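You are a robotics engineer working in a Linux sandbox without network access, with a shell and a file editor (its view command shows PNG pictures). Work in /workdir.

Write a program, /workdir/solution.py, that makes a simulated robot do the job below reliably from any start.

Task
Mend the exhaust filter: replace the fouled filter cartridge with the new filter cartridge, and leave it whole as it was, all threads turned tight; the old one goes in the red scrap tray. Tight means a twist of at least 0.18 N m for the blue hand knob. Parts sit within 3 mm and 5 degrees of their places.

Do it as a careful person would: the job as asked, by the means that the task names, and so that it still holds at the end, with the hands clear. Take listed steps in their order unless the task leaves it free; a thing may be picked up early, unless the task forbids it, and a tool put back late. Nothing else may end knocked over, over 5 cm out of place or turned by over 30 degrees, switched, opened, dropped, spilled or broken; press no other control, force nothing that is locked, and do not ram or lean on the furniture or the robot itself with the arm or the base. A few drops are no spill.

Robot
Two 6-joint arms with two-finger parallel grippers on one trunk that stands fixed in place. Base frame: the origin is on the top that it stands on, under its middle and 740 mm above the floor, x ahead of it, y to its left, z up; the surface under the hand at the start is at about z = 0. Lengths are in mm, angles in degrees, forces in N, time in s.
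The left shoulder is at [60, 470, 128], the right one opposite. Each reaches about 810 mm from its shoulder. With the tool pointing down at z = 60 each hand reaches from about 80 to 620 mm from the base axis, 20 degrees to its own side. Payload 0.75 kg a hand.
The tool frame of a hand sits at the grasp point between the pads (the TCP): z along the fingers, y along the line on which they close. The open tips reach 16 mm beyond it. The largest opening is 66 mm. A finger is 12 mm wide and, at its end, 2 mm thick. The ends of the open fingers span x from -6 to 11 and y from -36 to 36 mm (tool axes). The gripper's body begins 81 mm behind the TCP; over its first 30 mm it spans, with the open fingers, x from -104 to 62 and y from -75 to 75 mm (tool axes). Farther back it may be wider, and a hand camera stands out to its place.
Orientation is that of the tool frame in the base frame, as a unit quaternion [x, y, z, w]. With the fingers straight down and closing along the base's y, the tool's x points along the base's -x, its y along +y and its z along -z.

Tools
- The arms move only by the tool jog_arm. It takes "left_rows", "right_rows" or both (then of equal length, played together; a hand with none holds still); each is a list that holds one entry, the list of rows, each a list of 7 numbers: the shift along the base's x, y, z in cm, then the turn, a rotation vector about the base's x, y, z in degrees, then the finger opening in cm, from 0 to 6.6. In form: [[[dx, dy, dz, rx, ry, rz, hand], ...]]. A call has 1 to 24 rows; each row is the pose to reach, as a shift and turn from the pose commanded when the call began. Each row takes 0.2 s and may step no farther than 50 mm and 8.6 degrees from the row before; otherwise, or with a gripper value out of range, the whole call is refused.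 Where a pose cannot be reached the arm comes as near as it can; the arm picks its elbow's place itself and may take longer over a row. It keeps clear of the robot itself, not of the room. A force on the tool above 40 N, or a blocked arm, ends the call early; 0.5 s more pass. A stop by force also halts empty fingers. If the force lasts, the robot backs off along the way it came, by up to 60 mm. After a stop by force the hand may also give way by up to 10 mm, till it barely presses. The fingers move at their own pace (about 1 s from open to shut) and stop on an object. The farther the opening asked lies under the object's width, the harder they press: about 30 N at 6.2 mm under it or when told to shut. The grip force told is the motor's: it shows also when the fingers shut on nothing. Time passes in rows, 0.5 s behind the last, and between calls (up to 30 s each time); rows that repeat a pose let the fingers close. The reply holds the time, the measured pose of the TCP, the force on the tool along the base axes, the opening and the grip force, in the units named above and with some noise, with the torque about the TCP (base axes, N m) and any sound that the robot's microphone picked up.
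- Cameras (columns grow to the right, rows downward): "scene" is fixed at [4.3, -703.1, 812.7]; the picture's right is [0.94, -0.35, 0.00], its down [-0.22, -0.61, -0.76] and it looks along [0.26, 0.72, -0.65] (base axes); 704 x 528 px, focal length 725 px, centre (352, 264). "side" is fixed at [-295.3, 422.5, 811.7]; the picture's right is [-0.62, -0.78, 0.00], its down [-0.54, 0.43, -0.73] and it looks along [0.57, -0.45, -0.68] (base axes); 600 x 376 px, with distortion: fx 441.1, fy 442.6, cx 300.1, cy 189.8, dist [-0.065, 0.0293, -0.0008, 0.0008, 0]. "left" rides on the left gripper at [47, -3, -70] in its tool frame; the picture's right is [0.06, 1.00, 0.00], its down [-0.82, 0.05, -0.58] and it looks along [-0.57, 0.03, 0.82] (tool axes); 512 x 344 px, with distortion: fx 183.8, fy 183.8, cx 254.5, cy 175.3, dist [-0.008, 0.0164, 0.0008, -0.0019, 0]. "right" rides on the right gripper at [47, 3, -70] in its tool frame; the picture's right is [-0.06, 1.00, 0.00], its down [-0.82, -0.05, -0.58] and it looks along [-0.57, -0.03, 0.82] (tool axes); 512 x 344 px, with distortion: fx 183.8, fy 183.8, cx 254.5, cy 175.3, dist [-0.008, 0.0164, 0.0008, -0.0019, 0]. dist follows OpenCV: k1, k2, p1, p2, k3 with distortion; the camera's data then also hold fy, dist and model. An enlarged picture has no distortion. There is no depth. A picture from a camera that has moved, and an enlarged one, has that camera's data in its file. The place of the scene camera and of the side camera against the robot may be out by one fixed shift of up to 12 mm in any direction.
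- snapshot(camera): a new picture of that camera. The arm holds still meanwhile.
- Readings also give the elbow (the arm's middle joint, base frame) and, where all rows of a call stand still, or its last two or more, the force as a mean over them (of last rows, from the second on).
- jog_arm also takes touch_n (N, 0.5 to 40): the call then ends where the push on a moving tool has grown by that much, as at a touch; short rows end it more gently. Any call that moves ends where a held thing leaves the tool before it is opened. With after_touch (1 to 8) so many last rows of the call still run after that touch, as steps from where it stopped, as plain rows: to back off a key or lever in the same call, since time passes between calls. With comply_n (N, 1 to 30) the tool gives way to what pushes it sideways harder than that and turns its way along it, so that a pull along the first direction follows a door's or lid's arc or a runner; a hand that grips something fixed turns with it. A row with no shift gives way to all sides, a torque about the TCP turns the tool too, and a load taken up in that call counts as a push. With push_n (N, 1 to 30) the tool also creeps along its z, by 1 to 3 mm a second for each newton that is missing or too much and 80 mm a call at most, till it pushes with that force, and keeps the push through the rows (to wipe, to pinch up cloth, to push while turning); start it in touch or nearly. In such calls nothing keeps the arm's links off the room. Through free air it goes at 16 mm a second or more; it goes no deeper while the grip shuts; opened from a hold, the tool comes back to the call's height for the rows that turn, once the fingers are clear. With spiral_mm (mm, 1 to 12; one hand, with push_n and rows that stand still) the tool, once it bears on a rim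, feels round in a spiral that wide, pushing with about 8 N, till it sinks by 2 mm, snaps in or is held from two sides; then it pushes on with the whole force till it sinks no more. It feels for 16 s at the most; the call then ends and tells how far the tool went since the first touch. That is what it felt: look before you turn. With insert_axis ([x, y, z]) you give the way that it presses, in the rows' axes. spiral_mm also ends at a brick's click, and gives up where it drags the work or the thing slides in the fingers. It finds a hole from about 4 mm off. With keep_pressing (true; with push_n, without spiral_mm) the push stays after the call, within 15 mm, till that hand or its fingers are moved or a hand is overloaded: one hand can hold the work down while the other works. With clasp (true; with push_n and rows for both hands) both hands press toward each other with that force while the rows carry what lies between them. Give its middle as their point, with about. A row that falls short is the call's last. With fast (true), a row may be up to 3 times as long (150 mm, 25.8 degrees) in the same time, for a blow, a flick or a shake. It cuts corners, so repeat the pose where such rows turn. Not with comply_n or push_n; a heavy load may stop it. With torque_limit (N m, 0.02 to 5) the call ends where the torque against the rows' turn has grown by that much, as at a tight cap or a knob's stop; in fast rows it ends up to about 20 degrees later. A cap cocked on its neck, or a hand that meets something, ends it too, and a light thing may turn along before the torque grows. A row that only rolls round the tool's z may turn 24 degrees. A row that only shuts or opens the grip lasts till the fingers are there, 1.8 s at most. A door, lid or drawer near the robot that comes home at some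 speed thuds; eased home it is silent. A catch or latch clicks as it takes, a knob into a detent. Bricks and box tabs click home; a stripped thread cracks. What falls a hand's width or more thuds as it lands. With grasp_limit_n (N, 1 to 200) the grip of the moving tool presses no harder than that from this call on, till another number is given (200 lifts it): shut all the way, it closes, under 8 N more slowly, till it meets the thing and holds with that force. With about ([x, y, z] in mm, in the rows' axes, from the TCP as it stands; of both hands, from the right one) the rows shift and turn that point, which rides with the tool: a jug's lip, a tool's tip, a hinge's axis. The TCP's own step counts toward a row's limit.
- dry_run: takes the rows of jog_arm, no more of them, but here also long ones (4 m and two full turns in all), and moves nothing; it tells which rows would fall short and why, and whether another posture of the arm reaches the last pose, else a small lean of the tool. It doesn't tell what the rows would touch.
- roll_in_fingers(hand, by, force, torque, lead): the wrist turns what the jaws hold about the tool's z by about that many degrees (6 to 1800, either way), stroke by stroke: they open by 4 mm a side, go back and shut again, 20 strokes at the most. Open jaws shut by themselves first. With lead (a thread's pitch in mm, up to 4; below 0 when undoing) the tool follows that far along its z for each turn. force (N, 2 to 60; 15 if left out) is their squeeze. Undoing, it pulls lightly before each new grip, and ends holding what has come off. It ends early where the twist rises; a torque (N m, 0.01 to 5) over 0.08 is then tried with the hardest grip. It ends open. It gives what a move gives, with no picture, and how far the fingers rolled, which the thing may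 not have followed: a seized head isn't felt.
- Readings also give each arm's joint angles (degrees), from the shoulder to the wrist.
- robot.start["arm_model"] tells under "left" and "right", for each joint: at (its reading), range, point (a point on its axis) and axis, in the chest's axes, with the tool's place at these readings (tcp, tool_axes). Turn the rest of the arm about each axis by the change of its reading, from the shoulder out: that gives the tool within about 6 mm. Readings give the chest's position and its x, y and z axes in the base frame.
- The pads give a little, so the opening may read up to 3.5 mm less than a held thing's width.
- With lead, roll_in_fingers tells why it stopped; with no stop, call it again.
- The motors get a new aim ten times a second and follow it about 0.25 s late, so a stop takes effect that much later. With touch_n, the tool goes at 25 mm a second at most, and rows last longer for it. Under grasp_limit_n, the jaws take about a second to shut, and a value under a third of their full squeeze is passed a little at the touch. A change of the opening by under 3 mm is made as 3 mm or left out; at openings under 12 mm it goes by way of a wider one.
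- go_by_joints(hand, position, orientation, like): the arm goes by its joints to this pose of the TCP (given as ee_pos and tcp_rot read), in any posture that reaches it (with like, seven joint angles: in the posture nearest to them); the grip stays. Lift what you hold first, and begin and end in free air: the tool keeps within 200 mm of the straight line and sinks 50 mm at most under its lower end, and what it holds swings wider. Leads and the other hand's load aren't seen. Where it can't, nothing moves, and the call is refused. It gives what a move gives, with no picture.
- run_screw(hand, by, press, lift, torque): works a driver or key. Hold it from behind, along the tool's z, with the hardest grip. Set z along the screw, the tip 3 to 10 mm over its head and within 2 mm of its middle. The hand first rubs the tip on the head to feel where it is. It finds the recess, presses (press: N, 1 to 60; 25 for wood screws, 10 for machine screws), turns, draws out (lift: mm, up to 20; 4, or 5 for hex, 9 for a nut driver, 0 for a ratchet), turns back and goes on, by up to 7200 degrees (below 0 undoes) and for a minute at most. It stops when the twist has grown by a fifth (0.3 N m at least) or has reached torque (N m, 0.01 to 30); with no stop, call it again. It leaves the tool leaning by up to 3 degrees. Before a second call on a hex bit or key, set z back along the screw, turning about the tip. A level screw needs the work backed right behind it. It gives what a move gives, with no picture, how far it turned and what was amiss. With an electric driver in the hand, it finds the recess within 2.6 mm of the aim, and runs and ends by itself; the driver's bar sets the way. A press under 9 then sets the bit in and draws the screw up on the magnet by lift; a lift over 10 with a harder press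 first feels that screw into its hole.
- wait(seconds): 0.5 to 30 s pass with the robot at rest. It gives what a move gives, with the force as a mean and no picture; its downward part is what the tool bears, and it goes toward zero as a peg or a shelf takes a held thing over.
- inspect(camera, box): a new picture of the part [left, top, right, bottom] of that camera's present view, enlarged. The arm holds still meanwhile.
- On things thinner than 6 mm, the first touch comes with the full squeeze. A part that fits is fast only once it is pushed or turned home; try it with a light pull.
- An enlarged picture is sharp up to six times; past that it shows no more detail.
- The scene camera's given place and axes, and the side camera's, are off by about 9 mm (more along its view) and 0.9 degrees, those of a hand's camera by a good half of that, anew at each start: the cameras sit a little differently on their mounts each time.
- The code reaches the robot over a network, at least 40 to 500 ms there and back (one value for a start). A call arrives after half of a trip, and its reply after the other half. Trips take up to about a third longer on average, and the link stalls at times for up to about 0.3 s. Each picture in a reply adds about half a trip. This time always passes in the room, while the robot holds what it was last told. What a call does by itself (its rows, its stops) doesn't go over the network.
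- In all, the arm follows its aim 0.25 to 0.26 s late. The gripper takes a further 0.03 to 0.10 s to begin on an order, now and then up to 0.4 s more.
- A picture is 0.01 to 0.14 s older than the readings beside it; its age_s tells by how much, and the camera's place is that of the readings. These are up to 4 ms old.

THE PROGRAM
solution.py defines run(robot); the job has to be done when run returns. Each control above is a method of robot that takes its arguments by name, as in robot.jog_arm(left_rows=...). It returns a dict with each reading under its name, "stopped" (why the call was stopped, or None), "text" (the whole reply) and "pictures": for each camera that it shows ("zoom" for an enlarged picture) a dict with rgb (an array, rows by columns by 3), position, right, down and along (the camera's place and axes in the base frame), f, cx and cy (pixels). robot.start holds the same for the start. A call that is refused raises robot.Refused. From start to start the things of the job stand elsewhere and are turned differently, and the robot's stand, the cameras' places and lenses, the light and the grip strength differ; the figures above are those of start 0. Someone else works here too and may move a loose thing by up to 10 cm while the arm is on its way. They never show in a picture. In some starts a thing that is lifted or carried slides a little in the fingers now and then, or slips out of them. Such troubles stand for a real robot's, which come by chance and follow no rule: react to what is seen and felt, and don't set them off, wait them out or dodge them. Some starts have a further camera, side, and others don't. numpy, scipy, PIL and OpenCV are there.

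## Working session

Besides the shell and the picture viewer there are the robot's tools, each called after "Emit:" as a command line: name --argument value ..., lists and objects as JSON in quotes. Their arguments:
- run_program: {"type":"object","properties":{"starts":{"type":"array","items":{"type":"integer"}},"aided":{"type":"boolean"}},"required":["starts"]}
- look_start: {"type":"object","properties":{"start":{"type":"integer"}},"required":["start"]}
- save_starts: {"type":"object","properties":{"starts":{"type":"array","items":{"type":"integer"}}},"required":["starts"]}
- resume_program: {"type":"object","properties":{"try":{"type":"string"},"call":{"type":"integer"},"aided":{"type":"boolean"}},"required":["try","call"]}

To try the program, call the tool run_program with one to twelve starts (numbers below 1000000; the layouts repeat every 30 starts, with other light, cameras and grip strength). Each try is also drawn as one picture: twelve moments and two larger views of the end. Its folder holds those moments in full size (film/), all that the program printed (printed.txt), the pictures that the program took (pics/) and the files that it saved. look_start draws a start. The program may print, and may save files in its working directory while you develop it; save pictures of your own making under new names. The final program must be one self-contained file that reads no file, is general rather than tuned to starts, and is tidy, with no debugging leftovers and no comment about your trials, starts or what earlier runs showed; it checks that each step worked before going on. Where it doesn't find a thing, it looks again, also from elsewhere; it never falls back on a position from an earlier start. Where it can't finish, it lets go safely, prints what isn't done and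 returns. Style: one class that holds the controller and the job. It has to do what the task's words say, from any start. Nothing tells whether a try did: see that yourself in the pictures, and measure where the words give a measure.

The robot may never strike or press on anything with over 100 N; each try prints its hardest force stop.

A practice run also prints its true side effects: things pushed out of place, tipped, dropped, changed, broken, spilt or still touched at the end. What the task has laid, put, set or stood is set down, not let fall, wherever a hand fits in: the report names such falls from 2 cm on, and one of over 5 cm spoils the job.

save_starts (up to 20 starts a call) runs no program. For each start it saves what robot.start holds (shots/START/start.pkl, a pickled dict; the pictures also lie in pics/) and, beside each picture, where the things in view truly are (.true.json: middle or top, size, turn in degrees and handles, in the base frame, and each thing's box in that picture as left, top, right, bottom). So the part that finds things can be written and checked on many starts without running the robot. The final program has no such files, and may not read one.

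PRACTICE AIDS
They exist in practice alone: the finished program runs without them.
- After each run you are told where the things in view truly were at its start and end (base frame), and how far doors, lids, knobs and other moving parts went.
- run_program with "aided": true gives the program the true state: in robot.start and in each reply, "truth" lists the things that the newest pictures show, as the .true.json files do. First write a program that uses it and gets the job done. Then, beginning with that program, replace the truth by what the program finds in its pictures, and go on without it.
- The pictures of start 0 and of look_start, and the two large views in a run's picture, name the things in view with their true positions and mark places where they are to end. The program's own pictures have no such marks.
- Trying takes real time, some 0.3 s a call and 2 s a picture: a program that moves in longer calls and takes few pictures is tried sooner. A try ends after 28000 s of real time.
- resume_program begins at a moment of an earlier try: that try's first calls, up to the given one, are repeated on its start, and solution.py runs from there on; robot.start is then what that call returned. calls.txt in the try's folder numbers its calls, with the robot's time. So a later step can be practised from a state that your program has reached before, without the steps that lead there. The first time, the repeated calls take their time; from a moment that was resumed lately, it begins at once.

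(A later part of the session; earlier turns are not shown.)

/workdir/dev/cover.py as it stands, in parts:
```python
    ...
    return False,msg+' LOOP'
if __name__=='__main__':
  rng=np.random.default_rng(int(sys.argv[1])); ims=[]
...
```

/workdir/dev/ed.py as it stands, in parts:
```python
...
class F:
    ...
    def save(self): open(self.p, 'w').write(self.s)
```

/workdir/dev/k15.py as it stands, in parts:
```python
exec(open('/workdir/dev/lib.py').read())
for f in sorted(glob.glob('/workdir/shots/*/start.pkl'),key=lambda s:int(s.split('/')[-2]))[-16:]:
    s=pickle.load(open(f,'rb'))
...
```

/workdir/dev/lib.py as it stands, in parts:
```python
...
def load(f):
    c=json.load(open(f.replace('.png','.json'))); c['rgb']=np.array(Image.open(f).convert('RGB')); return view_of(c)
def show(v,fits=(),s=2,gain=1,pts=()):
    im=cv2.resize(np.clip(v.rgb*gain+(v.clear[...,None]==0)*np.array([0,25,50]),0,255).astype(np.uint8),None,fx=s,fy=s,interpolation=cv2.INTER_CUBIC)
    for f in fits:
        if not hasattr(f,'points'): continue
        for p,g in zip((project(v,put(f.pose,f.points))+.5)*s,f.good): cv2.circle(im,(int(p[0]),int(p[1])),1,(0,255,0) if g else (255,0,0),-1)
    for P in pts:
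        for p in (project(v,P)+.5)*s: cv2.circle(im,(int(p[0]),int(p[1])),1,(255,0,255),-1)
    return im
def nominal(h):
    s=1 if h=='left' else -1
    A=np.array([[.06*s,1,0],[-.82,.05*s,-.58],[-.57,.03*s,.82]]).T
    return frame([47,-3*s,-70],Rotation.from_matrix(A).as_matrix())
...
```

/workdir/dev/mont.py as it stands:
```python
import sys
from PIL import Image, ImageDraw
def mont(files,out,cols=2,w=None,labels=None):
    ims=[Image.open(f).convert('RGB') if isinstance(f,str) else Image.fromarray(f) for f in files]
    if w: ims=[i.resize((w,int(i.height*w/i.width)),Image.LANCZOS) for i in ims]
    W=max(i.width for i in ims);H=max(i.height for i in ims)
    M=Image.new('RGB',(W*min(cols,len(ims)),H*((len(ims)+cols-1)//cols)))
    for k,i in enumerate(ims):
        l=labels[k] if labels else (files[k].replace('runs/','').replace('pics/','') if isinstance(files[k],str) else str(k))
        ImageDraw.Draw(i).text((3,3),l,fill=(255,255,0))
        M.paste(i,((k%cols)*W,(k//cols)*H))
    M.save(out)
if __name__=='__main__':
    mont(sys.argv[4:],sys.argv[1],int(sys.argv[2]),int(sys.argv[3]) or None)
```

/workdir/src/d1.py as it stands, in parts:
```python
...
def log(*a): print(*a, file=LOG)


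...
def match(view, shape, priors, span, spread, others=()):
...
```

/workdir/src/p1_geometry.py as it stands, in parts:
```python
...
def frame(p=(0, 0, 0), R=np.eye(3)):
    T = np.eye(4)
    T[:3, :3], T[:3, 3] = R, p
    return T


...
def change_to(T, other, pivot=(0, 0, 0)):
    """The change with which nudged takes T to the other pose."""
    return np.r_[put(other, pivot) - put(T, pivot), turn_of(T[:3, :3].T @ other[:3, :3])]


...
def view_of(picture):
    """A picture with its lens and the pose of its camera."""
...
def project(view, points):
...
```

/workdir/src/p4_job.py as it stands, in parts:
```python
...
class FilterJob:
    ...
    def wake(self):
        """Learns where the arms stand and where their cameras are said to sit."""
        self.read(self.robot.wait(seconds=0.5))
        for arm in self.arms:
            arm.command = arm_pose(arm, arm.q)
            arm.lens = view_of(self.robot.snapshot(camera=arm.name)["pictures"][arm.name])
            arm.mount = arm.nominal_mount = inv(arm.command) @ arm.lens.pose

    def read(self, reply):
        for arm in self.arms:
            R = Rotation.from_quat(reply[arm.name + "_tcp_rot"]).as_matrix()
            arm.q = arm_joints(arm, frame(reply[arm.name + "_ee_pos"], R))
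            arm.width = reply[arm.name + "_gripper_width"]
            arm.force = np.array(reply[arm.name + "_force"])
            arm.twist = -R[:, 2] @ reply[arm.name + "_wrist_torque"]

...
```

```bash
cd /workdir; ./L 036_start97 | grep -v '^  v[0-9].*BASE' | cut -c1-150
```

```text
left [ 1.21 -1.24  0.63 -3.53  2.66  0.25] [ 5.39 -0.87 -5.2   0.45  0.05  0.08]
right [ 0.53 -0.96 -0.46  2.44 -0.19 -1.77] [10.8   0.89 -0.17  0.06  0.42  0.09]
base [178.25 -20.39] sightings 18
  tray [196. 268.] 90
LOCATE new cartridge 36
  v15 CARTRIDGE sup 0.86 sh 1.00 d [-1.6 -0.2 -1.5] at [240.    3.8  -1.5] lean 1.3
  located [239.25   4.17  35.49] lean 1 heading 155 low -1.8 cpu 16.3
UNSCREW  call 40 t 110
  settle True 3 [ 0.3 -0.4 -1.1 -0.2 -0.2] z 160
  width 32.6
  lead [-0.22 -1.26 -0.23 -0.48 -0.42 -0.48] sag [-0.11 -0.63 -0.53 -0.19  0.12 -0.21]
  settle True 1 [ 0.5 -0.5 -1.8 -0.2 -0.4] z 161
  width 45.1
RECOVER LookupError('the knob is not between the fingers') 53
LOCATE knob 53
  v16 KNOB sup 0.87 sh 1.00 d [ 0.9  0.  -1.6] at [179.1 -20.3 138.4] lean 0.0
  located [179.11 -20.35 150.88] lean 0 heading -99 low 138.4 cpu 0.2
UNSCREW  call 56 t 145
  settle True 2 [-1.1  0.2 -1.7  0.3 -0.2] z 160
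  width 32.0
  lead [-0.02 -0.26 -0.06 -0.21 -0.19 -0.67] sag [-0.02 -0.82 -0.3   0.02 -0.04  0.02]
  settle True 2 [-0.8 -0.8 -0.6  0.3 -0.1] z 161
  width 32.0
  lead [ 0.03 -1.46 -0.13 -0.32  0.5  -0.69] sag [-0.02 -1.26 -0.08  0.02 -0.13  0.02]
  settle True 2 [ 0.4  1.  -0.5 -0.   0.1] z 162
  width 31.4
  lead [-0.02 -0.56 -0.26  0.01 -0.27 -0.52] sag [-0.02 -0.89 -0.56  0.02  0.06  0.33]
  press -8 short 7.9 [-0.11 -0.01  0.08] F [ -0.6  -2.7 -22.4] foot [177.3  -20.38 140.88]
  settle True 1 [-0.4  0.6 -1.3  0.2 -0.4] z 163
  width 31.7
  lead [-0.19 -1.47 -0.28 -0.35  0.09 -0.55] sag [-0.06 -1.36 -0.06  0.02 -0.42  0.33]
  press -8 short 8.0 [-0. -0. -0.] F [ -0.7  -1.5 -22.3] foot [177.69 -19.98 141.6 ]
  settle True 1 [-0.2 -0.2 -0.2 -0.2  0. ] z 164
  width 31.7
  lead [-0.29 -0.57 -0.56 -0.34 -0.19 -0.54] sag [-0.12 -1.24 -0.28  0.02 -0.23  0.11]
  press -8 short 7.9 [-0.01 -0.11  0.07] F [ -0.7  -0.2 -17.7] foot [177.55 -20.47 142.53]
  settle True 1 [ 0.1  0.3 -0.2 -0.   0.1] z 165
  width 31.7
  lead [-0.43 -1.57 -0.34 -0.14  0.28 -0.3 ] sag [-0.12 -1.27 -0.28  0.   -0.23  0.3 ]
  press -8 short 0.4 [1.15 0.14 8.43] F [ 1.4  1.  -4.9] foot [179.05 -19.39 151.48]
  v17 KNOB sup 1.00 sh 1.00 d [1.  1.3 1.8] at [180.4 -18.2 153.3] lean 1.4
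  v18 KNOB sup 0.98 sh 1.00 d [ 0.5  0.  -0.5] at [180.7 -17.1 189.1] lean 1.4
SET_ASIDE  call 99 t 226 right
  set_down [ 180. -196.    0.] lean 0 tool tilt 1
  v19 KNOB sup 0.95 sh 1.00 d [ 0.1 -0.1 -0. ] at [ 181.6 -196.6   52.6] lean 0.4
  settle True 1 [-0.9 -0.1 -1.8  0.1 -0.1] z 65
  press -10 short 1.2 [-0.42 -0.05  8.8 ] F [-0.7  0.7  2.7] foot [ 179.56 -196.05    8.8 ]
  press 2 short 4.0 [-0.2  -1.08  2.04] F [-5.3 -8.4 28.8] foot [ 179.84 -197.06    2.04]
  v20 KNOB sup 0.98 sh 1.00 d [-0.3 -3.4 -2.5] at [ 179.5 -200.5   -2.5] lean 0.3
PICK  call 110 t 250 dome
  plan dome right 64 [178.25 -20.39  92.  ] lean 0 tilt 0 yaw 0 sway 0 cpu 0.6
  v21 DOME sup 0.82 sh 0.95 d [0.1 1.8 1.9] at [178.  -18.3  47.9] lean 0.6
  settle True 2 [-0.8  0.4 -1.9  0.   0.1] z 166
  v22 DOME sup 0.75 sh 0.95 d [ 0.8  0.3 -0.6] at [178.3 -18.   47.4] lean 0.6
  settle True 1 [-0.8 -1.2 -0.9  0.2 -0.1] z 111
  width 47.4
  v23 DOME sup 0.87 sh 1.00 d [ 1.1 -0.3  0. ] at [179.1 -19.8 158.3] lean 0.6
SET_ASIDE  call 121 t 268 right
  set_down [ 292. -160.    0.] lean 0 tool tilt 0
  v24 DOME sup 0.85 sh 1.00 d [ 0.1 -0.1 -0.2] at [ 290.1 -161.    48.1] lean 0.3
  settle True 1 [-1.6 -0.8 -2.1  0.5  0.3] z 107
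  press -10 short 1.8 [-0.79 -2.    8.2 ] F [-0.1  0.8  0. ] foot [ 291.22 -162.2     8.2 ]
  press 2 short 2.5 [-0.77 -1.79  0.52] F [-3.  -3.8 12. ] foot [ 291.02 -161.77    0.51]
  v25 DOME sup 0.66 sh 1.00 d [-1.2 -1.5  0.1] at [ 290.  -163.3    0.1] lean 0.2
PICK  call 131 t 284 fouled cartridge
  plan fouled cartridge left 60 [178.25 -20.39  83.  ] lean 0 tilt 16 yaw 0 sway 0 cpu 1.0
  v26 CARTRIDGE sup 0.81 sh 0.86 d [ 1.3 -0.1  1.5] at [179.6 -20.7  47.5] lean 0.3
  settle False 4 [ 0.9 -1.2  4.   0.4 -0.2] z 147
  v27 CARTRIDGE sup 0.81 sh 0.85 d [0.1 0.1 0. ] at [179.7 -20.8  47.5] lean 0.3
  settle True 1 [ 0.5  0.3 -1.  -0.6 -0.2] z 107
  width 31.0
  v28 CARTRIDGE sup 0.57 sh 1.00 d [ 1.1 -0.7 -6.7] at [179.9 -22.9 156.2] lean 1.8
SCRAP  call 145 t 310 left
  tray [196. 268.] 90
  set_down [196. 268.   4.] lean 0 tool tilt 18
  v30 CARTRIDGE sup 0.79 sh 1.00 d [-0.8 -1.7 -7.1] at [197.4 269.6  47.2] lean 0.6
  settle True 1 [-0.5  0.5 -0.5 -0.1  0.2] z 120
  press -10 short 1.6 [-1.08 -0.15  8.4 ] F [ 0.6 -1.2  3.1] foot [194.77 268.03  12.4 ]
  press 2 short 1.4 [-0.55 -0.78 -0.62] F [-2.9 -0.5 20.1] foot [195.76 267.39   3.38]
  v31 CARTRIDGE sup 0.82 sh 1.00 d [-0.5 -0.2 -0.8] at [195.6 267.1   3.2] lean 0.4
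  tray [196. 268.] 90
PICK  call 160 t 334 new cartridge
  plan new cartridge left 60 [239.25   4.17  35.49] lean 1 tilt 24 yaw -150 sway 0 cpu 0.6
  v33 CARTRIDGE sup 0.83 sh 1.00 d [-3.2 -1.7  2.9] at [234.6   1.7   1.5] lean 2.5
  settle True 3 [-1.2 -0.7 -0.9  0.4  0.2] z 102
  v34 CARTRIDGE sup 0.80 sh 1.00 d [3.6 1.6 1. ] at [238.    3.3   2.5] lean 0.2
  settle False 4 [-0.  -0.  -1.   0.  -0.1] z 62
  width 30.1
  v35 CARTRIDGE sup 0.74 sh 1.00 d [ 1.  -1.5  1.2] at [238.    1.7 161.3] lean 0.7
THREAD  call 175 t 358 left
  v37 CARTRIDGE sup 0.78 sh 1.00 d [ 0.2 -0.2 -0.4] at [176.6 -19.9 157. ] lean 0.1
  settle True 2 [ 0.8  0.  -1.1 -0.2  0. ] z 216
  v38 CARTRIDGE sup 0.75 sh 1.00 d [-0.1  0.1 -0.3] at [181.7 -20.4  92.6] lean 0.9
  settle False 7 [ 0.3 -0.2  4.1  0.5 -0. ] z 148
  press -16 short 2.0 [ 0.19  0.78 13.96] F [ 0.1 -0.4  1.2] foot [180.17 -19.07  61.84]
  press 5 short 5.5 [0.45 0.11 0.47] F [-1.1  1.6 10.4] foot [180.93 -20.41  48.35]
  v39 CARTRIDGE sup 0.70 sh 0.92 d [ 0.1 -0.4 -0.2] at [180.5 -20.8  48.1] lean 0.3
  v40 CARTRIDGE sup 0.80 sh 0.87 d [-0.1 -0.3 -1.1] at [180.4 -20.7  47.2] lean 0.3
PICK  call 199 t 392 dome
  plan dome right 64 [ 290.   -163.28   46.06] lean 0 tilt 0 yaw 0 sway 0 cpu 0.7
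  v41 DOME sup 0.06 sh 1.00 d [-1.5  9.9  3.8] at [ 288.5 -153.4    3.8] lean 0.1
RECOVER LookupError('the dome is not where it was') 204
LOCATE dome 204
  v43 DOME sup 0.28 sh 1.00 d [ 2.2  7.2 -0.3] at [354.8 -91.4  -0.3] lean 0.4
  v43 DOME sup 0.65 sh 0.89 d [14.5 28.9  1.6] at [ 335.5 -103.3   26.6] lean 90.9
  v43 DOME sup 0.69 sh 0.85 d [12.8 26.7  0.3] at [396.2 -37.9  24.7] lean 90.2
  v43 DOME sup 0.20 sh 1.00 d [-7.5  3.9  0.4] at [344.6 -94.9  92.4] lean 179.5
  v44 DOME sup 0.24 sh 0.84 d [12.1 -2.9 -0.6] at [364.3 -74.1  -0.6] lean 2.2
  v44 DOME sup 0.63 sh 0.89 d [16.   0.2  1.4] at [ 335.7 -103.5   26.4] lean 90.9
  v44 DOME sup 0.72 sh 0.85 d [14.2 -2.   0.3] at [396.3 -38.1  24.7] lean 90.3
  v44 DOME sup 0.27 sh 0.81 d [10.1 -5.   0.6] at [360.  -73.6  92.6] lean 177.8
  v45 DOME sup 0.32 sh 1.00 d [-15.5 -16.7  -0.3] at [351.1 -88.1  -0.2] lean 2.2
  v45 DOME sup 0.68 sh 0.89 d [1.3 0.4 1.6] at [ 335.4 -103.5   26.6] lean 90.9
  v45 DOME sup 0.71 sh 0.87 d [-0.5 -1.8  0.5] at [396.1 -38.2  24.9] lean 90.2
  v45 DOME sup 0.17 sh 0.86 d [  3.2 -12.6   0. ] at [368.7 -83.1  92. ] lean 179.6
  v46 DOME sup 0.00 sh 0.00 d [0. 0. 0.] at [ 175.2 -137.     0. ] lean 0.0
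  v46 DOME sup 0.37 sh 0.35 d [ -5.7 -34.2  -0. ] at [ 174.5 -216.9   27.4] lean 94.0
  v46 DOME sup 0.24 sh 0.31 d [ -8.  -41.5  -0. ] at [ 145.3 -138.1   23.9] lean 89.7
  v46 DOME sup 0.00 sh 0.00 d [0. 0. 0.] at [ 175.2 -137.    92. ] lean 180.0
  located [365.17 -71.97  24.54] lean 90 heading -133 low 0.2 cpu 28.6
PICK  call 211 t 410 dome
  plan dome right 60 [365.17 -71.97  24.54] lean 90 tilt 36 yaw 180 sway 19 cpu 1.3
  v47 DOME sup 0.41 sh 1.00 d [7.6 2.6 3.1] at [404.1 -35.7  29.5] lean 92.3
RECOVER LookupError('the dome is not where it was') 214
LOCATE dome 214
  v49 DOME sup 0.25 sh 1.00 d [ -1.5 -12.4  -0.3] at [360.7 -94.8  -0.3] lean 0.6
  v49 DOME sup 0.67 sh 1.00 d [ 4.4 13.7  1.8] at [ 335.  -101.9   27.9] lean 92.4
  v49 DOME sup 0.67 sh 1.00 d [ 3.  11.8  0.4] at [396.1 -36.4  24.4] lean 89.8
  v49 DOME sup 0.26 sh 1.00 d [ -4.9 -12.9   0. ] at [357. -95.  92.] lean 179.8
  v50 DOME sup 0.25 sh 1.00 d [ 6.5  9.6 -0.4] at [343.9 -92.4  -0.4] lean 0.5
  v50 DOME sup 0.65 sh 1.00 d [29.2 33.5  2.8] at [ 334.9 -101.8   28.8] lean 92.2
  v50 DOME sup 0.65 sh 1.00 d [27.8 31.6  0.6] at [396.2 -36.4  24.6] lean 89.7
  v50 DOME sup 0.35 sh 1.00 d [11.1 14.8 -1.1] at [347.2 -85.6  90.9] lean 178.0
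  v51 DOME sup 0.21 sh 1.00 d [-6.8 -8.   0.5] at [359.7 -91.8   0.5] lean 0.3
  v51 DOME sup 0.71 sh 1.00 d [-0.3 15.5  1.9] at [ 335.1 -101.9   28. ] lean 92.4
  v51 DOME sup 0.70 sh 1.00 d [-1.9 13.6  1. ] at [396.2 -36.4  25. ] lean 89.8
  v51 DOME sup 0.23 sh 1.00 d [-10.7 -14.3  -1.1] at [355.8 -98.   90.9] lean 179.6
  located [364.92 -70.19  25.21] lean 90 heading -133 low 0.8 cpu 22.3
PICK  call 220 t 452 dome
  plan dome right 76.0 [364.92 -70.19  25.21] lean 90 tilt 24 yaw 180 sway 0 cpu 1.4
  v52 DOME sup 0.78 sh 1.00 d [ 4.9  4.4 -0.1] at [401.1 -32.   24.9] lean 89.7
  settle True 1 [-1.3  0.7 -2.2 -0.   0.2] z 75
  v53 DOME sup 0.75 sh 1.00 d [0.5 0.3 0.2] at [401.6 -31.7  25.1] lean 89.8
  settle True 1 [-1.3 -0.1  1.4  0.3  0.2] z 25
  width 44.2
  v54 DOME sup 0.81 sh 1.00 d [-4.2  6.6  0. ] at [398.5 -25.6 216.7] lean 89.3
SET_ASIDE  call 230 t 495 right
  set_down [ 292. -160.    0.] lean 0 tool tilt 66
  v55 DOME sup 0.92 sh 1.00 d [0.2 0.2 0.4] at [ 295.1 -161.6   46.3] lean 0.9
  settle True 1 [-1.5 -0.4 -2.   0.1  0.3] z 123
  press -10 short 1.7 [-2.03 -1.02  8.34] F [-0.2  0.6  1.2] foot [ 289.26 -161.14    8.35]
  press 2 short 8.1 [-1.05  1.63  6.09] F [-4.8 -3.2 14. ] foot [ 290.39 -156.25    6.14]
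  v56 DOME sup 0.86 sh 1.00 d [-1.5 -1.4  6.7] at [ 288.7 -156.6    6.7] lean 1.4
PICK  call 241 t 514 dome
  plan dome right 64 [ 288.67 -156.6    52.75] lean 0 tilt 0 yaw 15 sway 0 cpu 0.6
  v57 DOME sup 0.57 sh 1.00 d [ -1.3 -14.5  -5.7] at [ 287.2 -170.8    1.1] lean 0.3
  settle True 1 [-1.2  0.5  0.1  0.2 -0.1] z 119
  v58 DOME sup 0.68 sh 1.00 d [ 1.5 -0.1 -0.9] at [ 288.8 -170.9    0.1] lean 0.1
  settle True 1 [-0.5  0.1 -1.6 -0.   0.3] z 64
  width 47.4
  v59 DOME sup 0.81 sh 1.00 d [0.8 0.1 0.1] at [ 291.7 -172.2  161. ] lean 0.5
THREAD  call 251 t 535 right
  v61 DOME sup 0.87 sh 1.00 d [ 0.   0.2 -0. ] at [179.2 -18.6 158.6] lean 0.2
  settle True 2 [-0.2 -0.4 -0.2  0.  -0.1] z 216
  v62 DOME sup 0.78 sh 1.00 d [ 0.3  0.2 -0.1] at [177.4 -18.6  70.1] lean 0.2
  settle True 3 [-0.   0.2 -0.5  0.2  0. ] z 130
  press 0 short 2.2 [1.11 0.92 2.2 ] F [0.2 3.2 1.4] foot [179.28 -18.22  48.13]
  press 5 short 6.6 [1.43 2.04 1.64] F [ 1.2  1.8 11.9] foot [179.56 -16.75  47.58]
  v63 DOME sup 0.79 sh 0.92 d [0.4 0.1 0.1] at [179.9 -17.1  47.7] lean 0.1
  v64 DOME sup 0.67 sh 0.96 d [-0.2 -1.5 -2.5] at [179.8 -18.2  47.6] lean 0.8
PICK  call 270 t 560 knob
  plan knob right 22 [ 179.46 -200.51   10.  ] lean 0 tilt 0 yaw 0 sway 0 cpu 0.6
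  v65 KNOB sup 0.92 sh 1.00 d [ 0.1  0.5 -0.1] at [ 179.5 -200.    -2.6] lean 0.3
  settle True 1 [-0.9  0.4 -1.   0.3  0. ] z 48
  v66 KNOB sup 1.00 sh 1.00 d [0.2 0.5 0.3] at [ 179.6 -199.5   -2.3] lean 0.6
  settle True 2 [-1.   0.   2.4 -0.   0.2] z 20
   STOP 574: stopped in row 1 (right hand): the force on the tool passed its limit at 40 N (the readings are from after the stop); the commanded pose 
  width 47.4
RECOVER LookupError('the knob is not between the fingers') 279
LOCATE knob 279
  v68 KNOB sup 0.83 sh 1.00 d [-0.  -0.8 -4.5] at [ 177.4 -206.1   -4.5] lean 0.6
  v68 KNOB sup 0.64 sh 1.00 d [ 3.8 -1.  -3. ] at [ 189.6 -206.9    2.2] lean 42.7
  v68 KNOB sup 0.64 sh 1.00 d [ 3.8 -0.9 -2.9] at [ 189.6 -206.7    2.4] lean 42.8
  v68 KNOB sup 0.26 sh 1.00 d [-3.5 -0.5  2. ] at [ 161.4 -205.3   21.6] lean 97.3
  v68 KNOB sup 0.30 sh 1.00 d [-2.6 -2.4 -0.2] at [ 162.6 -205.3   19.2] lean 96.2
  v68 KNOB sup 0.72 sh 1.00 d [ 0.7 -0.9  3.4] at [ 178.1 -206.2   28.4] lean 180.0
  v69 KNOB sup 0.00 sh 0.00 d [0. 0. 0.] at [ 292. -312.    0.] lean 0.0
  v69 KNOB sup 0.00 sh 0.00 d [0. 0. 0.] at [ 281.5 -312.     7.7] lean 57.0
  v69 KNOB sup 0.00 sh 0.00 d [0. 0. 0.] at [ 302.5 -312.     7.7] lean 57.0
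  v69 KNOB sup 0.00 sh 0.00 d [0. 0. 0.] at [ 279.5 -312.    18. ] lean 90.0
  v69 KNOB sup 0.00 sh 0.00 d [0. 0. 0.] at [ 304.5 -312.    18. ] lean 90.0
  v69 KNOB sup 0.00 sh 0.00 d [0. 0. 0.] at [ 292. -312.   25.] lean 180.0
  located [ 177.31 -206.04    8.04] lean 1 heading 159 low -4.6 cpu 26.6
PICK  call 284 t 580 knob
  plan knob right 22 [ 177.31 -206.04    8.04] lean 1 tilt 0 yaw 30 sway 0 cpu 0.7
  v70 KNOB sup 0.98 sh 1.00 d [2.4 4.5 2.1] at [ 179.7 -201.6   -2.3] lean 0.3
  settle True 1 [ 0.1 -0.8 -1.1  0.   0.1] z 47
  v71 KNOB sup 1.00 sh 1.00 d [ 0.2  0.4 -0. ] at [ 179.8 -201.3   -2.4] lean 0.4
   STOP 619: stopped in row 1 (right hand): the force on the tool passed its limit at 42 N (the readings are from after the stop); the commanded pose 
   STOP 620: stopped in row 1 (right hand): the force on the tool passed its limit at 45 N (the readings are from after the stop); the commanded pose 
  settle False 4 [-1.  -0.2  2.6 -0.1 -0.1] z 20
  width 32.6
  v72 KNOB sup 0.89 sh 1.00 d [-0.1  0.7  0.4] at [ 184.1 -191.8  175.7] lean 1.2
SCREW  call 296 t 627 right
  v74 KNOB sup 0.92 sh 1.00 d [ 0.9  0.2 -0.1] at [176.7 -21.3 158.9] lean 0.5
  settle True 1 [ 0.4 -0.7  1.2 -0.1  0.2] z 179
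  settle True 6 [-0.4  0.1  0.8 -0.   0. ] z 176
  press 5 short 9.8 [ 0.73 -0.99  4.84] F [-0.5 -1.3 16.8] foot [179.8  -21.53 149.09]
  press -8 short 8.0 [-0.01  0.08 -0.03] F [ -1.7  -3.1 -25.2] foot [178.85 -18.07 142.79]
  settle True 1 [-0.2  0.  -0.1  0.2  0.3] z 165
  width 31.4
  lead [-0.36 -1.68  1.51  1.11 -1.5   0.07] sag [-0.11 -2.29  2.2   0.01 -2.01  0.15]
  settle True 2 [ 1.   0.   0.3 -0.1  0. ] z 164
  width 31.4
  lead [-0.06 -1.42  1.52  0.85 -1.8   0.14] sag [ 0.15 -2.14  2.2   0.09 -2.26  0.12]
  settle True 1 [ 0.2 -0.2 -1.5 -0.  -0.1] z 163
  width 31.4
  lead [-0.12 -2.33  1.86  1.04 -1.32  0.34] sag [ 0.19 -2.18  2.2   0.07 -2.07 -0.15]
  settle True 2 [-0.3  0.3  0.1 -0.1  0. ] z 162
  width 32.0
  lead [-0.04 -1.64  1.91  0.93 -2.58  0.47] sag [ 0.12 -2.08  1.84  0.29 -2.07 -0.03]
TIGHTEN  call 336 t 702 right
  settle True 2 [ 0.2  0.3 -1.5 -0.2 -0.3] z 161
  width 31.7
   STOP 712: stopped in row 5 (right hand): the torque grew by the amount asked; the commanded pose is now the measured one
  turn 60 q -145 twist -0.12 z 139.22
  turn 3 q -144 twist 0.05 z 139.22
  turn 3 q -141 twist 0.08 z 139.21
  turn 3 q -138 twist 0.18 z 139.20
  turn 3 q -135 twist 0.11 z 139.19
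  turn 3 q -132 twist 0.14 z 139.18
  turn 3 q -129 twist 0.12 z 139.18
  turn 3 q -126 twist 0.17 z 139.17
  turn 3 q -123 twist 0.11 z 139.16
  turn 3 q -119 twist 0.13 z 139.15
  turn 3 q -116 twist 0.08 z 139.14
  turn 3 q -113 twist 0.13 z 139.13
  turn 3 q -111 twist 0.20 z 139.13
  turn 3 q -108 twist 0.32 z 139.12
  turn 3 q -106 twist 0.32 z 139.11
  turn 3 q -103 twist 0.39 z 139.10
  turn 3 q -100 twist 0.39 z 139.10
  v75 KNOB sup 0.96 sh 1.00 d [ 2.  -0.2 -0.7] at [179.6 -18.6 139.1] lean 2.0
```

```bash
cd /workdir; ./L 036_start90 | sed -n '/^UNSCREW/,/^SET_ASIDE/p;/^SCREW/,$p' | cut -c1-150; grep -n STOP runs/036_start90/log.txt
```

```text
UNSCREW  call 41 t 109
  settle True 1 [ 0.5 -0.2  1.4  0.1  0.3] z 160
  width 33.0
  lead [ 0.22 -1.58 -0.42 -0.18  0.25 -0.6 ] sag [ 0.08 -1.32 -0.17 -0.06 -0.13  0.15]
  settle True 2 [-0.3  0.2  0.3 -0.1  0.1] z 161
  width 33.0
  lead [-0.23 -0.43 -0.61  0.23 -0.23 -0.57] sag [-0.07 -0.65 -0.96 -0.02  0.44  0.15]
  settle True 1 [ 0.5 -0.9 -1.9  0.3 -0.3] z 162
  width 32.0
  lead [-0.06 -1.36 -0.68 -0.11  0.7  -0.41] sag [-0.06 -1.19 -0.45 -0.17  0.28  0.15]
  settle True 1 [-0.3  0.6  0.8  0.  -0.3] z 163
  width 32.8
  lead [-0.15 -0.53 -0.54 -0.03 -0.4  -0.57] sag [-0.06 -1.19 -0.45 -0.08 -0.21  0.23]
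  press -8 short 7.8 [-0.08 -0.    0.18] F [ -5.6   9.3 -14.4] foot [277.48  35.49 141.46]
  settle True 1 [-0.3 -0.9 -1.5 -0.  -0.1] z 164
  width 32.5
  lead [-0.01 -1.61 -0.49 -0.18  0.27 -0.66] sag [ 0.01 -1.39 -0.4  -0.08 -0.21  0.23]
  press -8 short 7.8 [-0.08  0.    0.17] F [ -2.2   5.7 -19.8] foot [277.97  34.8  142.62]
  settle True 1 [ 0.6 -0.5  0.9 -0.1  0.2] z 164
  width 33.8
  lead [-0.09 -0.83 -0.35 -0.16 -0.29 -0.28] sag [-0.03 -1.39 -0.4  -0.08 -0.07  0.23]
  press -8 short 7.8 [-0.08 -0.    0.18] F [ -4.1   7.6 -15. ] foot [277.38  35.19 143.51]
  settle True 1 [-0.7 -0.1 -0.1 -0.2 -0.2] z 165
  width 33.2
  lead [-0.1  -1.64 -0.4  -0.15  0.08 -0.26] sag [-0.03 -1.46 -0.31 -0.08 -0.24  0.03]
  press -8 short 1.8 [-0.22 -0.43  6.25] F [ 0.2 -1.1 -2.6] foot [278.01  34.5  150.32]
  v16 KNOB sup 0.89 sh 1.00 d [ 0.1 -1.   0.9] at [278.1  33.3 151.3] lean 1.6
  v17 KNOB sup 0.87 sh 1.00 d [-0.6 -0.7 -0.1] at [278.3  32.5 190. ] lean 2.4
SET_ASIDE  call 89 t 209 left
SCREW  call 214 t 406 left
  v51 BASE sup 0.91 sh 0.43 d [-0.9 -0.8  0.2] at [277.4  33.2   0.2] lean 0.5
  v52 KNOB sup 0.96 sh 1.00 d [-0.5 -0.8 -0.2] at [277.7  34.7 157.6] lean 0.2
  settle True 1 [-0.2  0.3  1.4 -0.1  0.5] z 175
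  settle True 5 [-0.1  0.4  0.3 -0.1 -0.1] z 173
  press 5 short 5.6 [2.26 1.08 0.59] F [ 3.1 -2.1 13.9] foot [278.76  34.94 144.46]
  press -8 short 7.9 [-0.1   0.09  0.12] F [ -2.5   3.4 -20.3] foot [278.21  35.56 143.1 ]
  settle True 1 [-0.8  0.8 -1.7 -0.2 -0.2] z 165
  width 32.2
  lead [ 0.07 -1.71 -0.56 -0.1   0.22  0.63] sag [ 0.05 -1.07 -0.43 -0.07  0.1  -0.23]
  settle True 1 [ 0.2  0.3  0.3 -0.   0.1] z 164
  width 33.0
  lead [-0.03 -1.26 -0.39  0.04  0.32  0.5 ] sag [ 0.02 -1.07 -0.43 -0.01  0.1  -0.23]
  settle True 1 [-0.1  0.6  1.   0.1 -0. ] z 163
  width 32.8
  lead [-0.02 -0.65 -0.4  -0.24 -0.3   0.73] sag [ 0.02 -0.92 -0.48 -0.05  0.02 -0.23]
  settle True 3 [ 0.5 -0.2  1.4  0.2  0. ] z 162
  width 33.0
  lead [ 0.05 -1.88 -0.82  0.07 -0.12  0.67] sag [ 0.02 -1.3  -0.47  0.02 -0.35  0.17]
TIGHTEN  call 252 t 472 left
  settle True 1 [ 0.8 -0.6  1.6  0.2  0.5] z 161
  width 33.0
  turn 60 q -101 twist 0.05 z 139.10
  turn 60 q -41 twist 0.07 z 138.93
  turn 60 q 19 twist 0.01 z 138.77
  turn 60 q 79 twist 0.02 z 138.60
  turn 60 q 139 twist 0.04 z 138.43
  settle True 1 [-0.2 -0.4 -1.6 -0.  -0. ] z 160
  width 32.5
  turn 60 q -102 twist 0.07 z 138.27
   STOP 510: stopped in row 3 (left hand): the force on the tool passed its limit at 40 N (the readings are from after the stop); the commanded pose i
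  turn 60 q -99 twist -0.02 z 138.26
  turn 3 q -97 twist 0.07 z 138.26
  turn 3 q -94 twist 0.03 z 138.25
  turn 3 q -91 twist 0.02 z 138.24
  turn 3 q -88 twist 0.02 z 138.23
  turn 3 q -85 twist 0.08 z 138.22
  turn 3 q -83 twist 0.08 z 138.22
  turn 3 q -79 twist 0.03 z 138.21
  turn 3 q -76 twist 0.00 z 138.20
  turn 3 q -73 twist 0.03 z 138.19
  turn 3 q -70 twist 0.05 z 138.18
  turn 3 q -68 twist 0.14 z 138.17
  turn 3 q -65 twist 0.18 z 138.17
  turn 3 q -62 twist 0.18 z 138.16
  turn 3 q -59 twist 0.16 z 138.15
  turn 3 q -56 twist 0.14 z 138.14
  turn 3 q -53 twist 0.18 z 138.13
  settle False 5 [-1.4  0.8 -5.   0.  -0.5] z 160
  width 32.5
   STOP 535: stopped in row 12 (left hand): the torque grew by the amount asked; the commanded pose is now the measured one
  turn 60 q -118 twist -0.08 z 138.01
  turn 3 q -117 twist 0.10 z 138.01
  turn 3 q -113 twist 0.03 z 138.00
  turn 3 q -110 twist 0.04 z 137.99
  turn 3 q -107 twist 0.04 z 137.98
  turn 3 q -104 twist 0.05 z 137.97
  turn 3 q -101 twist 0.10 z 137.97
  turn 3 q -98 twist 0.05 z 137.96
  turn 3 q -95 twist 0.13 z 137.95
  turn 3 q -92 twist 0.08 z 137.94
  turn 3 q -89 twist 0.08 z 137.93
  turn 3 q -86 twist 0.03 z 137.92
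  turn 3 q -83 twist 0.09 z 137.92
  turn 3 q -81 twist 0.22 z 137.91
  turn 3 q -79 twist 0.29 z 137.90
  turn 3 q -76 twist 0.35 z 137.90
  turn 3 q -73 twist 0.30 z 137.89
  v53 KNOB sup 0.78 sh 1.00 d [-0.1 -0.6 -0.4] at [277.2  34.1 138. ] lean 1.5
151:   STOP 510: stopped in row 3 (left hand): the force on the tool passed its limit at 40 N (the readings are from after the stop); the commanded pose is n
171:   STOP 535: stopped in row 12 (left hand): the torque grew by the amount asked; the commanded pose is now the measured one
```

Emit:
save_starts --starts '[81,82,83,84,85,86,87,88,89,90,91,92,93,94,95,96,97,98,99,100]'

```text
shots/81: start.pkl, pics/000_scene.true.json, pics/000_right.true.json, pics/000_left.true.json, pics/000_side.true.json
shots/82: start.pkl, pics/000_scene.true.json, pics/000_right.true.json, pics/000_left.true.json, pics/000_side.true.json
shots/83: start.pkl, pics/000_scene.true.json, pics/000_right.true.json, pics/000_left.true.json, pics/000_side.true.json
shots/84: start.pkl, pics/000_scene.true.json, pics/000_right.true.json, pics/000_left.true.json, pics/000_side.true.json
shots/85: start.pkl, pics/000_scene.true.json, pics/000_right.true.json, pics/000_left.true.json, pics/000_side.true.json
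shots/86: start.pkl, pics/000_scene.true.json, pics/000_right.true.json, pics/000_left.true.json, pics/000_side.true.json
shots/87: start.pkl, pics/000_scene.true.json, pics/000_right.true.json, pics/000_left.true.json, pics/000_side.true.json
shots/88: start.pkl, pics/000_scene.true.json, pics/000_right.true.json, pics/000_left.true.json, pics/000_side.true.json
shots/89: start.pkl, pics/000_scene.true.json, pics/000_right.true.json, pics/000_left.true.json, pics/000_side.true.json
shots/90: start.pkl, pics/000_scene.true.json, pics/000_right.true.json, pics/000_left.true.json, pics/000_side.true.json
shots/91: start.pkl, pics/000_scene.true.json, pics/000_right.true.json, pics/000_left.true.json, pics/000_side.true.json
shots/92: start.pkl, pics/000_scene.true.json, pics/000_right.true.json, pics/000_left.true.json, pics/000_side.true.json
shots/93: start.pkl, pics/000_scene.true.json, pics/000_right.true.json, pics/000_left.true.json, pics/000_side.true.json
shots/94: start.pkl, pics/000_scene.true.json, pics/000_right.true.json, pics/000_left.true.json, pics/000_side.true.json
shots/95: start.pkl, pics/000_scene.true.json, pics/000_right.true.json, pics/000_left.true.json, pics/000_side.true.json
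shots/96: start.pkl, pics/000_scene.true.json, pics/000_right.true.json, pics/000_left.true.json, pics/000_side.true.json
shots/97: start.pkl, pics/000_scene.true.json, pics/000_right.true.json, pics/000_left.true.json, pics/000_side.true.json
shots/98: start.pkl, pics/000_scene.true.json, pics/000_right.true.json, pics/000_left.true.json, pics/000_side.true.json
shots/99: start.pkl, pics/000_scene.true.json, pics/000_right.true.json, pics/000_left.true.json, pics/000_side.true.json
shots/100: start.pkl, pics/000_scene.true.json, pics/000_right.true.json, pics/000_left.true.json, pics/000_side.true.json
```

```bash
cd /workdir; ls shots/97 shots/97/pics; cat shots/97/pics/*right.true.json | head -c 900; echo; cat dev/lib.py | head -40; python3 - <<'E'
import re,glob,numpy as np
np.set_printoptions(precision=2,suppress=True,linewidth=200)
M=[]
for f in sorted(glob.glob('runs/0[23]*/log.txt')):
    if int(f[5:8]) not in (26,27,31,35,36): continue
    for l in open(f):
        m=re.match(r'(left|right) \[(.*?)\] \[(.*?)\]',l)
        if m: M.append([*map(float,m[2].split()),*map(float,m[3].split())])
M=np.array(M); print(len(M)); print(M.mean(0)); print(M.std(0)); print(np.abs(M).max(0))
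E
```

```text
shots/97:
pics
start.pkl

shots/97/pics:
000_left.json
000_left.png
000_left.true.json
000_right.json
000_right.png
000_right.true.json
000_scene.json
000_scene.png
000_scene.true.json
000_side.json
000_side.png
000_side.true.json
{"time_s": 0.0, "things": [{"name": "new filter cartridge", "centre": [246.0, 5.0, 37.0], "size": [33.0, 33.0, 74.0], "yaw": -133.0, "tilt": 0, "foot_top_z": [0.0, 74.0], "box": [503, 16, 535, 45]}, {"name": "steel filter dome", "centre": [185.0, -20.0, 92.0], "size": [48.0, 48.0, 92.0], "yaw": -90.0, "tilt": 0, "foot_top_z": [46.0, 138.0]}, {"name": "blue hand knob", "centre": [185.0, -20.0, 150.0], "size": [36.0, 36.0, 25.0], "yaw": -90.0, "tilt": 0, "foot_top_z": [138.0, 163.0]}, {"name": "scrap", "top": [205.0, 265.0, 4.0], "size": [144.0, 114.0], "yaw": -90.0}, {"name": "red scrap tray", "centre": [205.0, 265.0, 18.0], "size": [150.0, 120.0, 35.0], "yaw": -90.0, "tilt": 0, "foot_top_z": [0.0, 35.0]}, {"name": "filter leaflet", "centre": [513.0, -25.0, 133.0], "size": [420.0, 193.0, 265.0], "yaw": -90.0, "tilt": 0, "foot_top_z": [0.0, 265.0], "box": [339, 125, 529, 286]}]}
import json,pickle,glob,sys,time
from PIL import Image
sys.path.insert(0,'/workdir/dev')
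from mont import mont
for f in ('p1_geometry','p2_parts'): exec(open('/workdir/src/%s.py'%f).read().replace('weight=weighted @ J)','weight=weighted @ J, points=edges.rows[:, :3], good=good)'))
np.set_printoptions(precision=2,suppress=True,linewidth=170)
def load(f):
    c=json.load(open(f.replace('.png','.json'))); c['rgb']=np.array(Image.open(f).convert('RGB')); return view_of(c)
def show(v,fits=(),s=2,gain=1,pts=()):
    im=cv2.resize(np.clip(v.rgb*gain+(v.clear[...,None]==0)*np.array([0,25,50]),0,255).astype(np.uint8),None,fx=s,fy=s,interpolation=cv2.INTER_CUBIC)
    for f in fits:
        if not hasattr(f,'points'): continue
        for p,g in zip((project(v,put(f.pose,f.points))+.5)*s,f.good): cv2.circle(im,(int(p[0]),int(p[1])),1,(0,255,0) if g else (255,0,0),-1)
    for P in pts:
        for p in (project(v,P)+.5)*s: cv2.circle(im,(int(p[0]),int(p[1])),1,(255,0,255),-1)
    return im
def nominal(h):
    s=1 if h=='left' else -1
    A=np.array([[.06*s,1,0],[-.82,.05*s,-.58],[-.57,.03*s,.82]]).T
    return frame([47,-3*s,-70],Rotation.from_matrix(A).as_matrix())
exec(open('/workdir/src/p4_job.py').read())
def state(run,name='end'):
    f=sorted(glob.glob('/workdir/runs/%s/state_%s_*.pkl'%(run,name.split(':')[0])),key=lambda s:int(s.split('_')[-1][:-4]))[int((name+':-1').split(':')[1])]
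    j=FilterJob.__new__(FilterJob); j.__dict__.update(pickle.load(open(f,'rb'))); return j
def mapim(j,s=1.7):
    im=np.zeros((*j.clutter.shape,3),np.uint8); im[...,1]=j.bare*110; im[...,0]=(j.clutter>0)*120; im[...,2]=j.clutter*0.9
    for p in j.parts:
        if p.pose is not None: im[distances_from(p.pose[:3,3])<p.shape.body[:,1].max()]=255
    return cv2.resize(im[::-1,::-1],None,fx=s,fy=s,interpolation=cv2.INTER_NEAREST)
def matched(f):
    d=Record(**pickle.load(open(f,'rb'))); d.rgb=d.rgb.astype(np.float32); d.size=np.array(d.rgb.shape[1::-1]); d.file=f; return d
100
[-0.05 -0.15 -0.02  0.05  0.02  0.33 -0.46  0.05  0.4   0.   -0.05  0.  ]
[0.92 0.54 0.87 2.5  1.48 1.84 4.73 2.91 4.14 0.32 0.26 0.2 ]
[ 2.16  1.56  2.56  6.94  3.73  4.31 14.43  6.71 13.95  0.78  0.63  0.54]
```

```bash
cd /workdir; python3 - <<'E'
exec(open('dev/lib.py').read())
ims=[]
for s,h in ((97,'right'),(90,'left'),(88,'left'),(93,'right')):
    v=load(f'shots/{s}/pics/000_{h}.png'); v.pose=nominal(h)
    pts=[np.array([(x,y,16) for x in (-6,0,6) for y in (-33,33)])]
    ims.append(show(v,s=2,pts=pts,gain=1.3)[250:688,100:924])
Image.fromarray(np.vstack([np.hstack(ims[:2]),np.hstack(ims[2:])])).save('v/f.png')
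E
```

```text
(no output)
```

View /workdir/v/f.png

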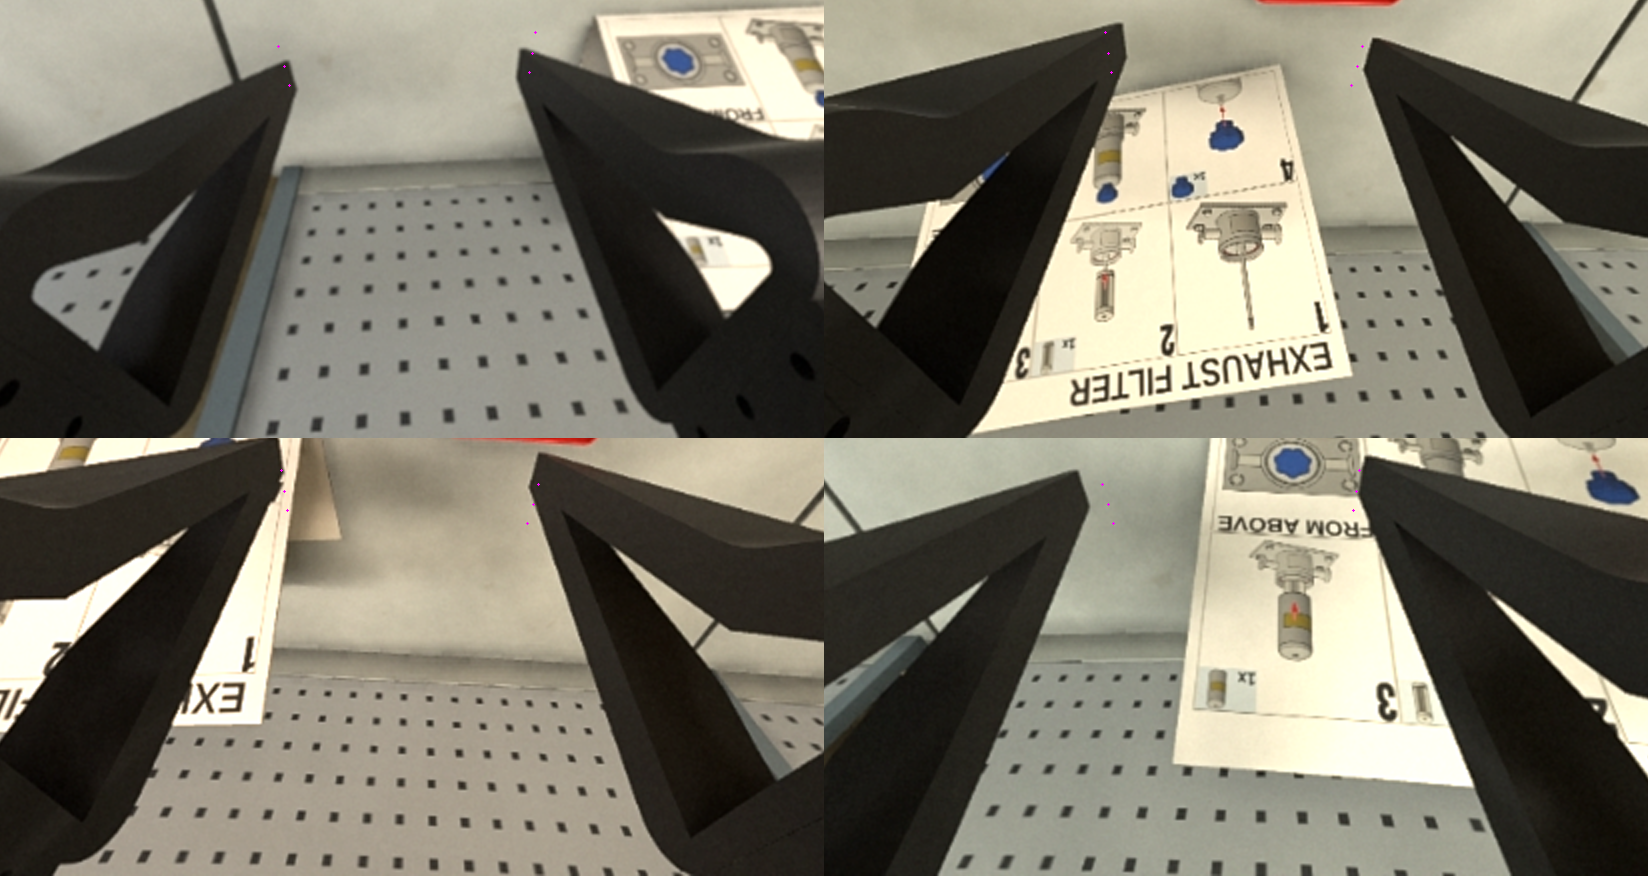

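```bash
cd /workdir; cat > dev/fing.py <<'E'
exec(open('dev/lib.py').read())
def rays(v,px):
    return np.c_[cv2.undistortPoints(((px-v.centre)/v.f).reshape(-1,1,2),np.eye(3),v.dist).reshape(-1,2),np.ones(len(px))]
def corners(v):
    g=cv2.GaussianBlur(v.rgb.mean(-1),(0,0),0.7)
    dark=g<62
    lab,n=ndimage.label(ndimage.binary_opening(dark,iterations=1))
    out={}
    for s in (-1,1):
        p=project(v,np.array([[0,s*42,-10.]]))[0].round().astype(int)
        win=lab[p[1]-12:p[1]+12,p[0]-12:p[0]+12]; l=np.bincount(win[win>0]).argmax()
        m=lab==l
        c=max(cv2.findContours(m.astype(np.uint8),cv2.RETR_EXTERNAL,cv2.CHAIN_APPROX_NONE)[0],key=len)[:,0].astype(float)
        t=project(v,np.array([[0,s*33,16.]]))[0]
        c=c[(norm(c-t,axis=1)<110)&(s*(c[:,0]-t[0])>-25)]
        out[s]=c
    return out
D=[]
for d in sorted(glob.glob('shots/*'),key=lambda s:int(s.split('/')[1])):
    st=pickle.load(open(d+'/start.pkl','rb'))
    for h in ('left','right'):
        v=view_of(st['pictures'][h])
        T=frame(st[h+'_ee_pos'],Rotation.from_quat(st[h+'_tcp_rot']).as_matrix())
        v.pose=inv(T)@v.pose; v.start=int(d.split('/')[1]); v.hand=h; v.w=st[h+'_gripper_width']; D.append(v)
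if __name__=='__main__':
    for h in ('left','right'):
        P=np.array([change_to(nominal(h),v.pose) for v in D if v.hand==h]); print(h,P.mean(0),P.std(0))
    print(np.array([[*v.f,*v.centre,v.w] for v in D]).std(0))
    v=D[-7]; print(v.start,v.hand)
    ims=[]
    for v in D[-8:-4]:
        im=show(v,s=4,gain=2.2,pts=[np.array([(x,y,16) for x in (-6,0,6) for y in (-33,33)])]); ims.append(im[480:900,560:1480])
    Image.fromarray(np.vstack([np.hstack(ims[:2]),np.hstack(ims[2:])])).save('v/f.png')
E
python3 dev/fing.py
```

```text
left [ 0.3   0.12  0.06 -0.05  0.13  0.01] [0.68 0.74 0.18 0.06 0.06 0.06]
right [ 0.2  -0.21 -0.13 -0.06 -0.14 -0.02] [0.38 0.36 0.13 0.06 0.06 0.06]
[0.   0.   0.   0.   0.07]
97 right
```

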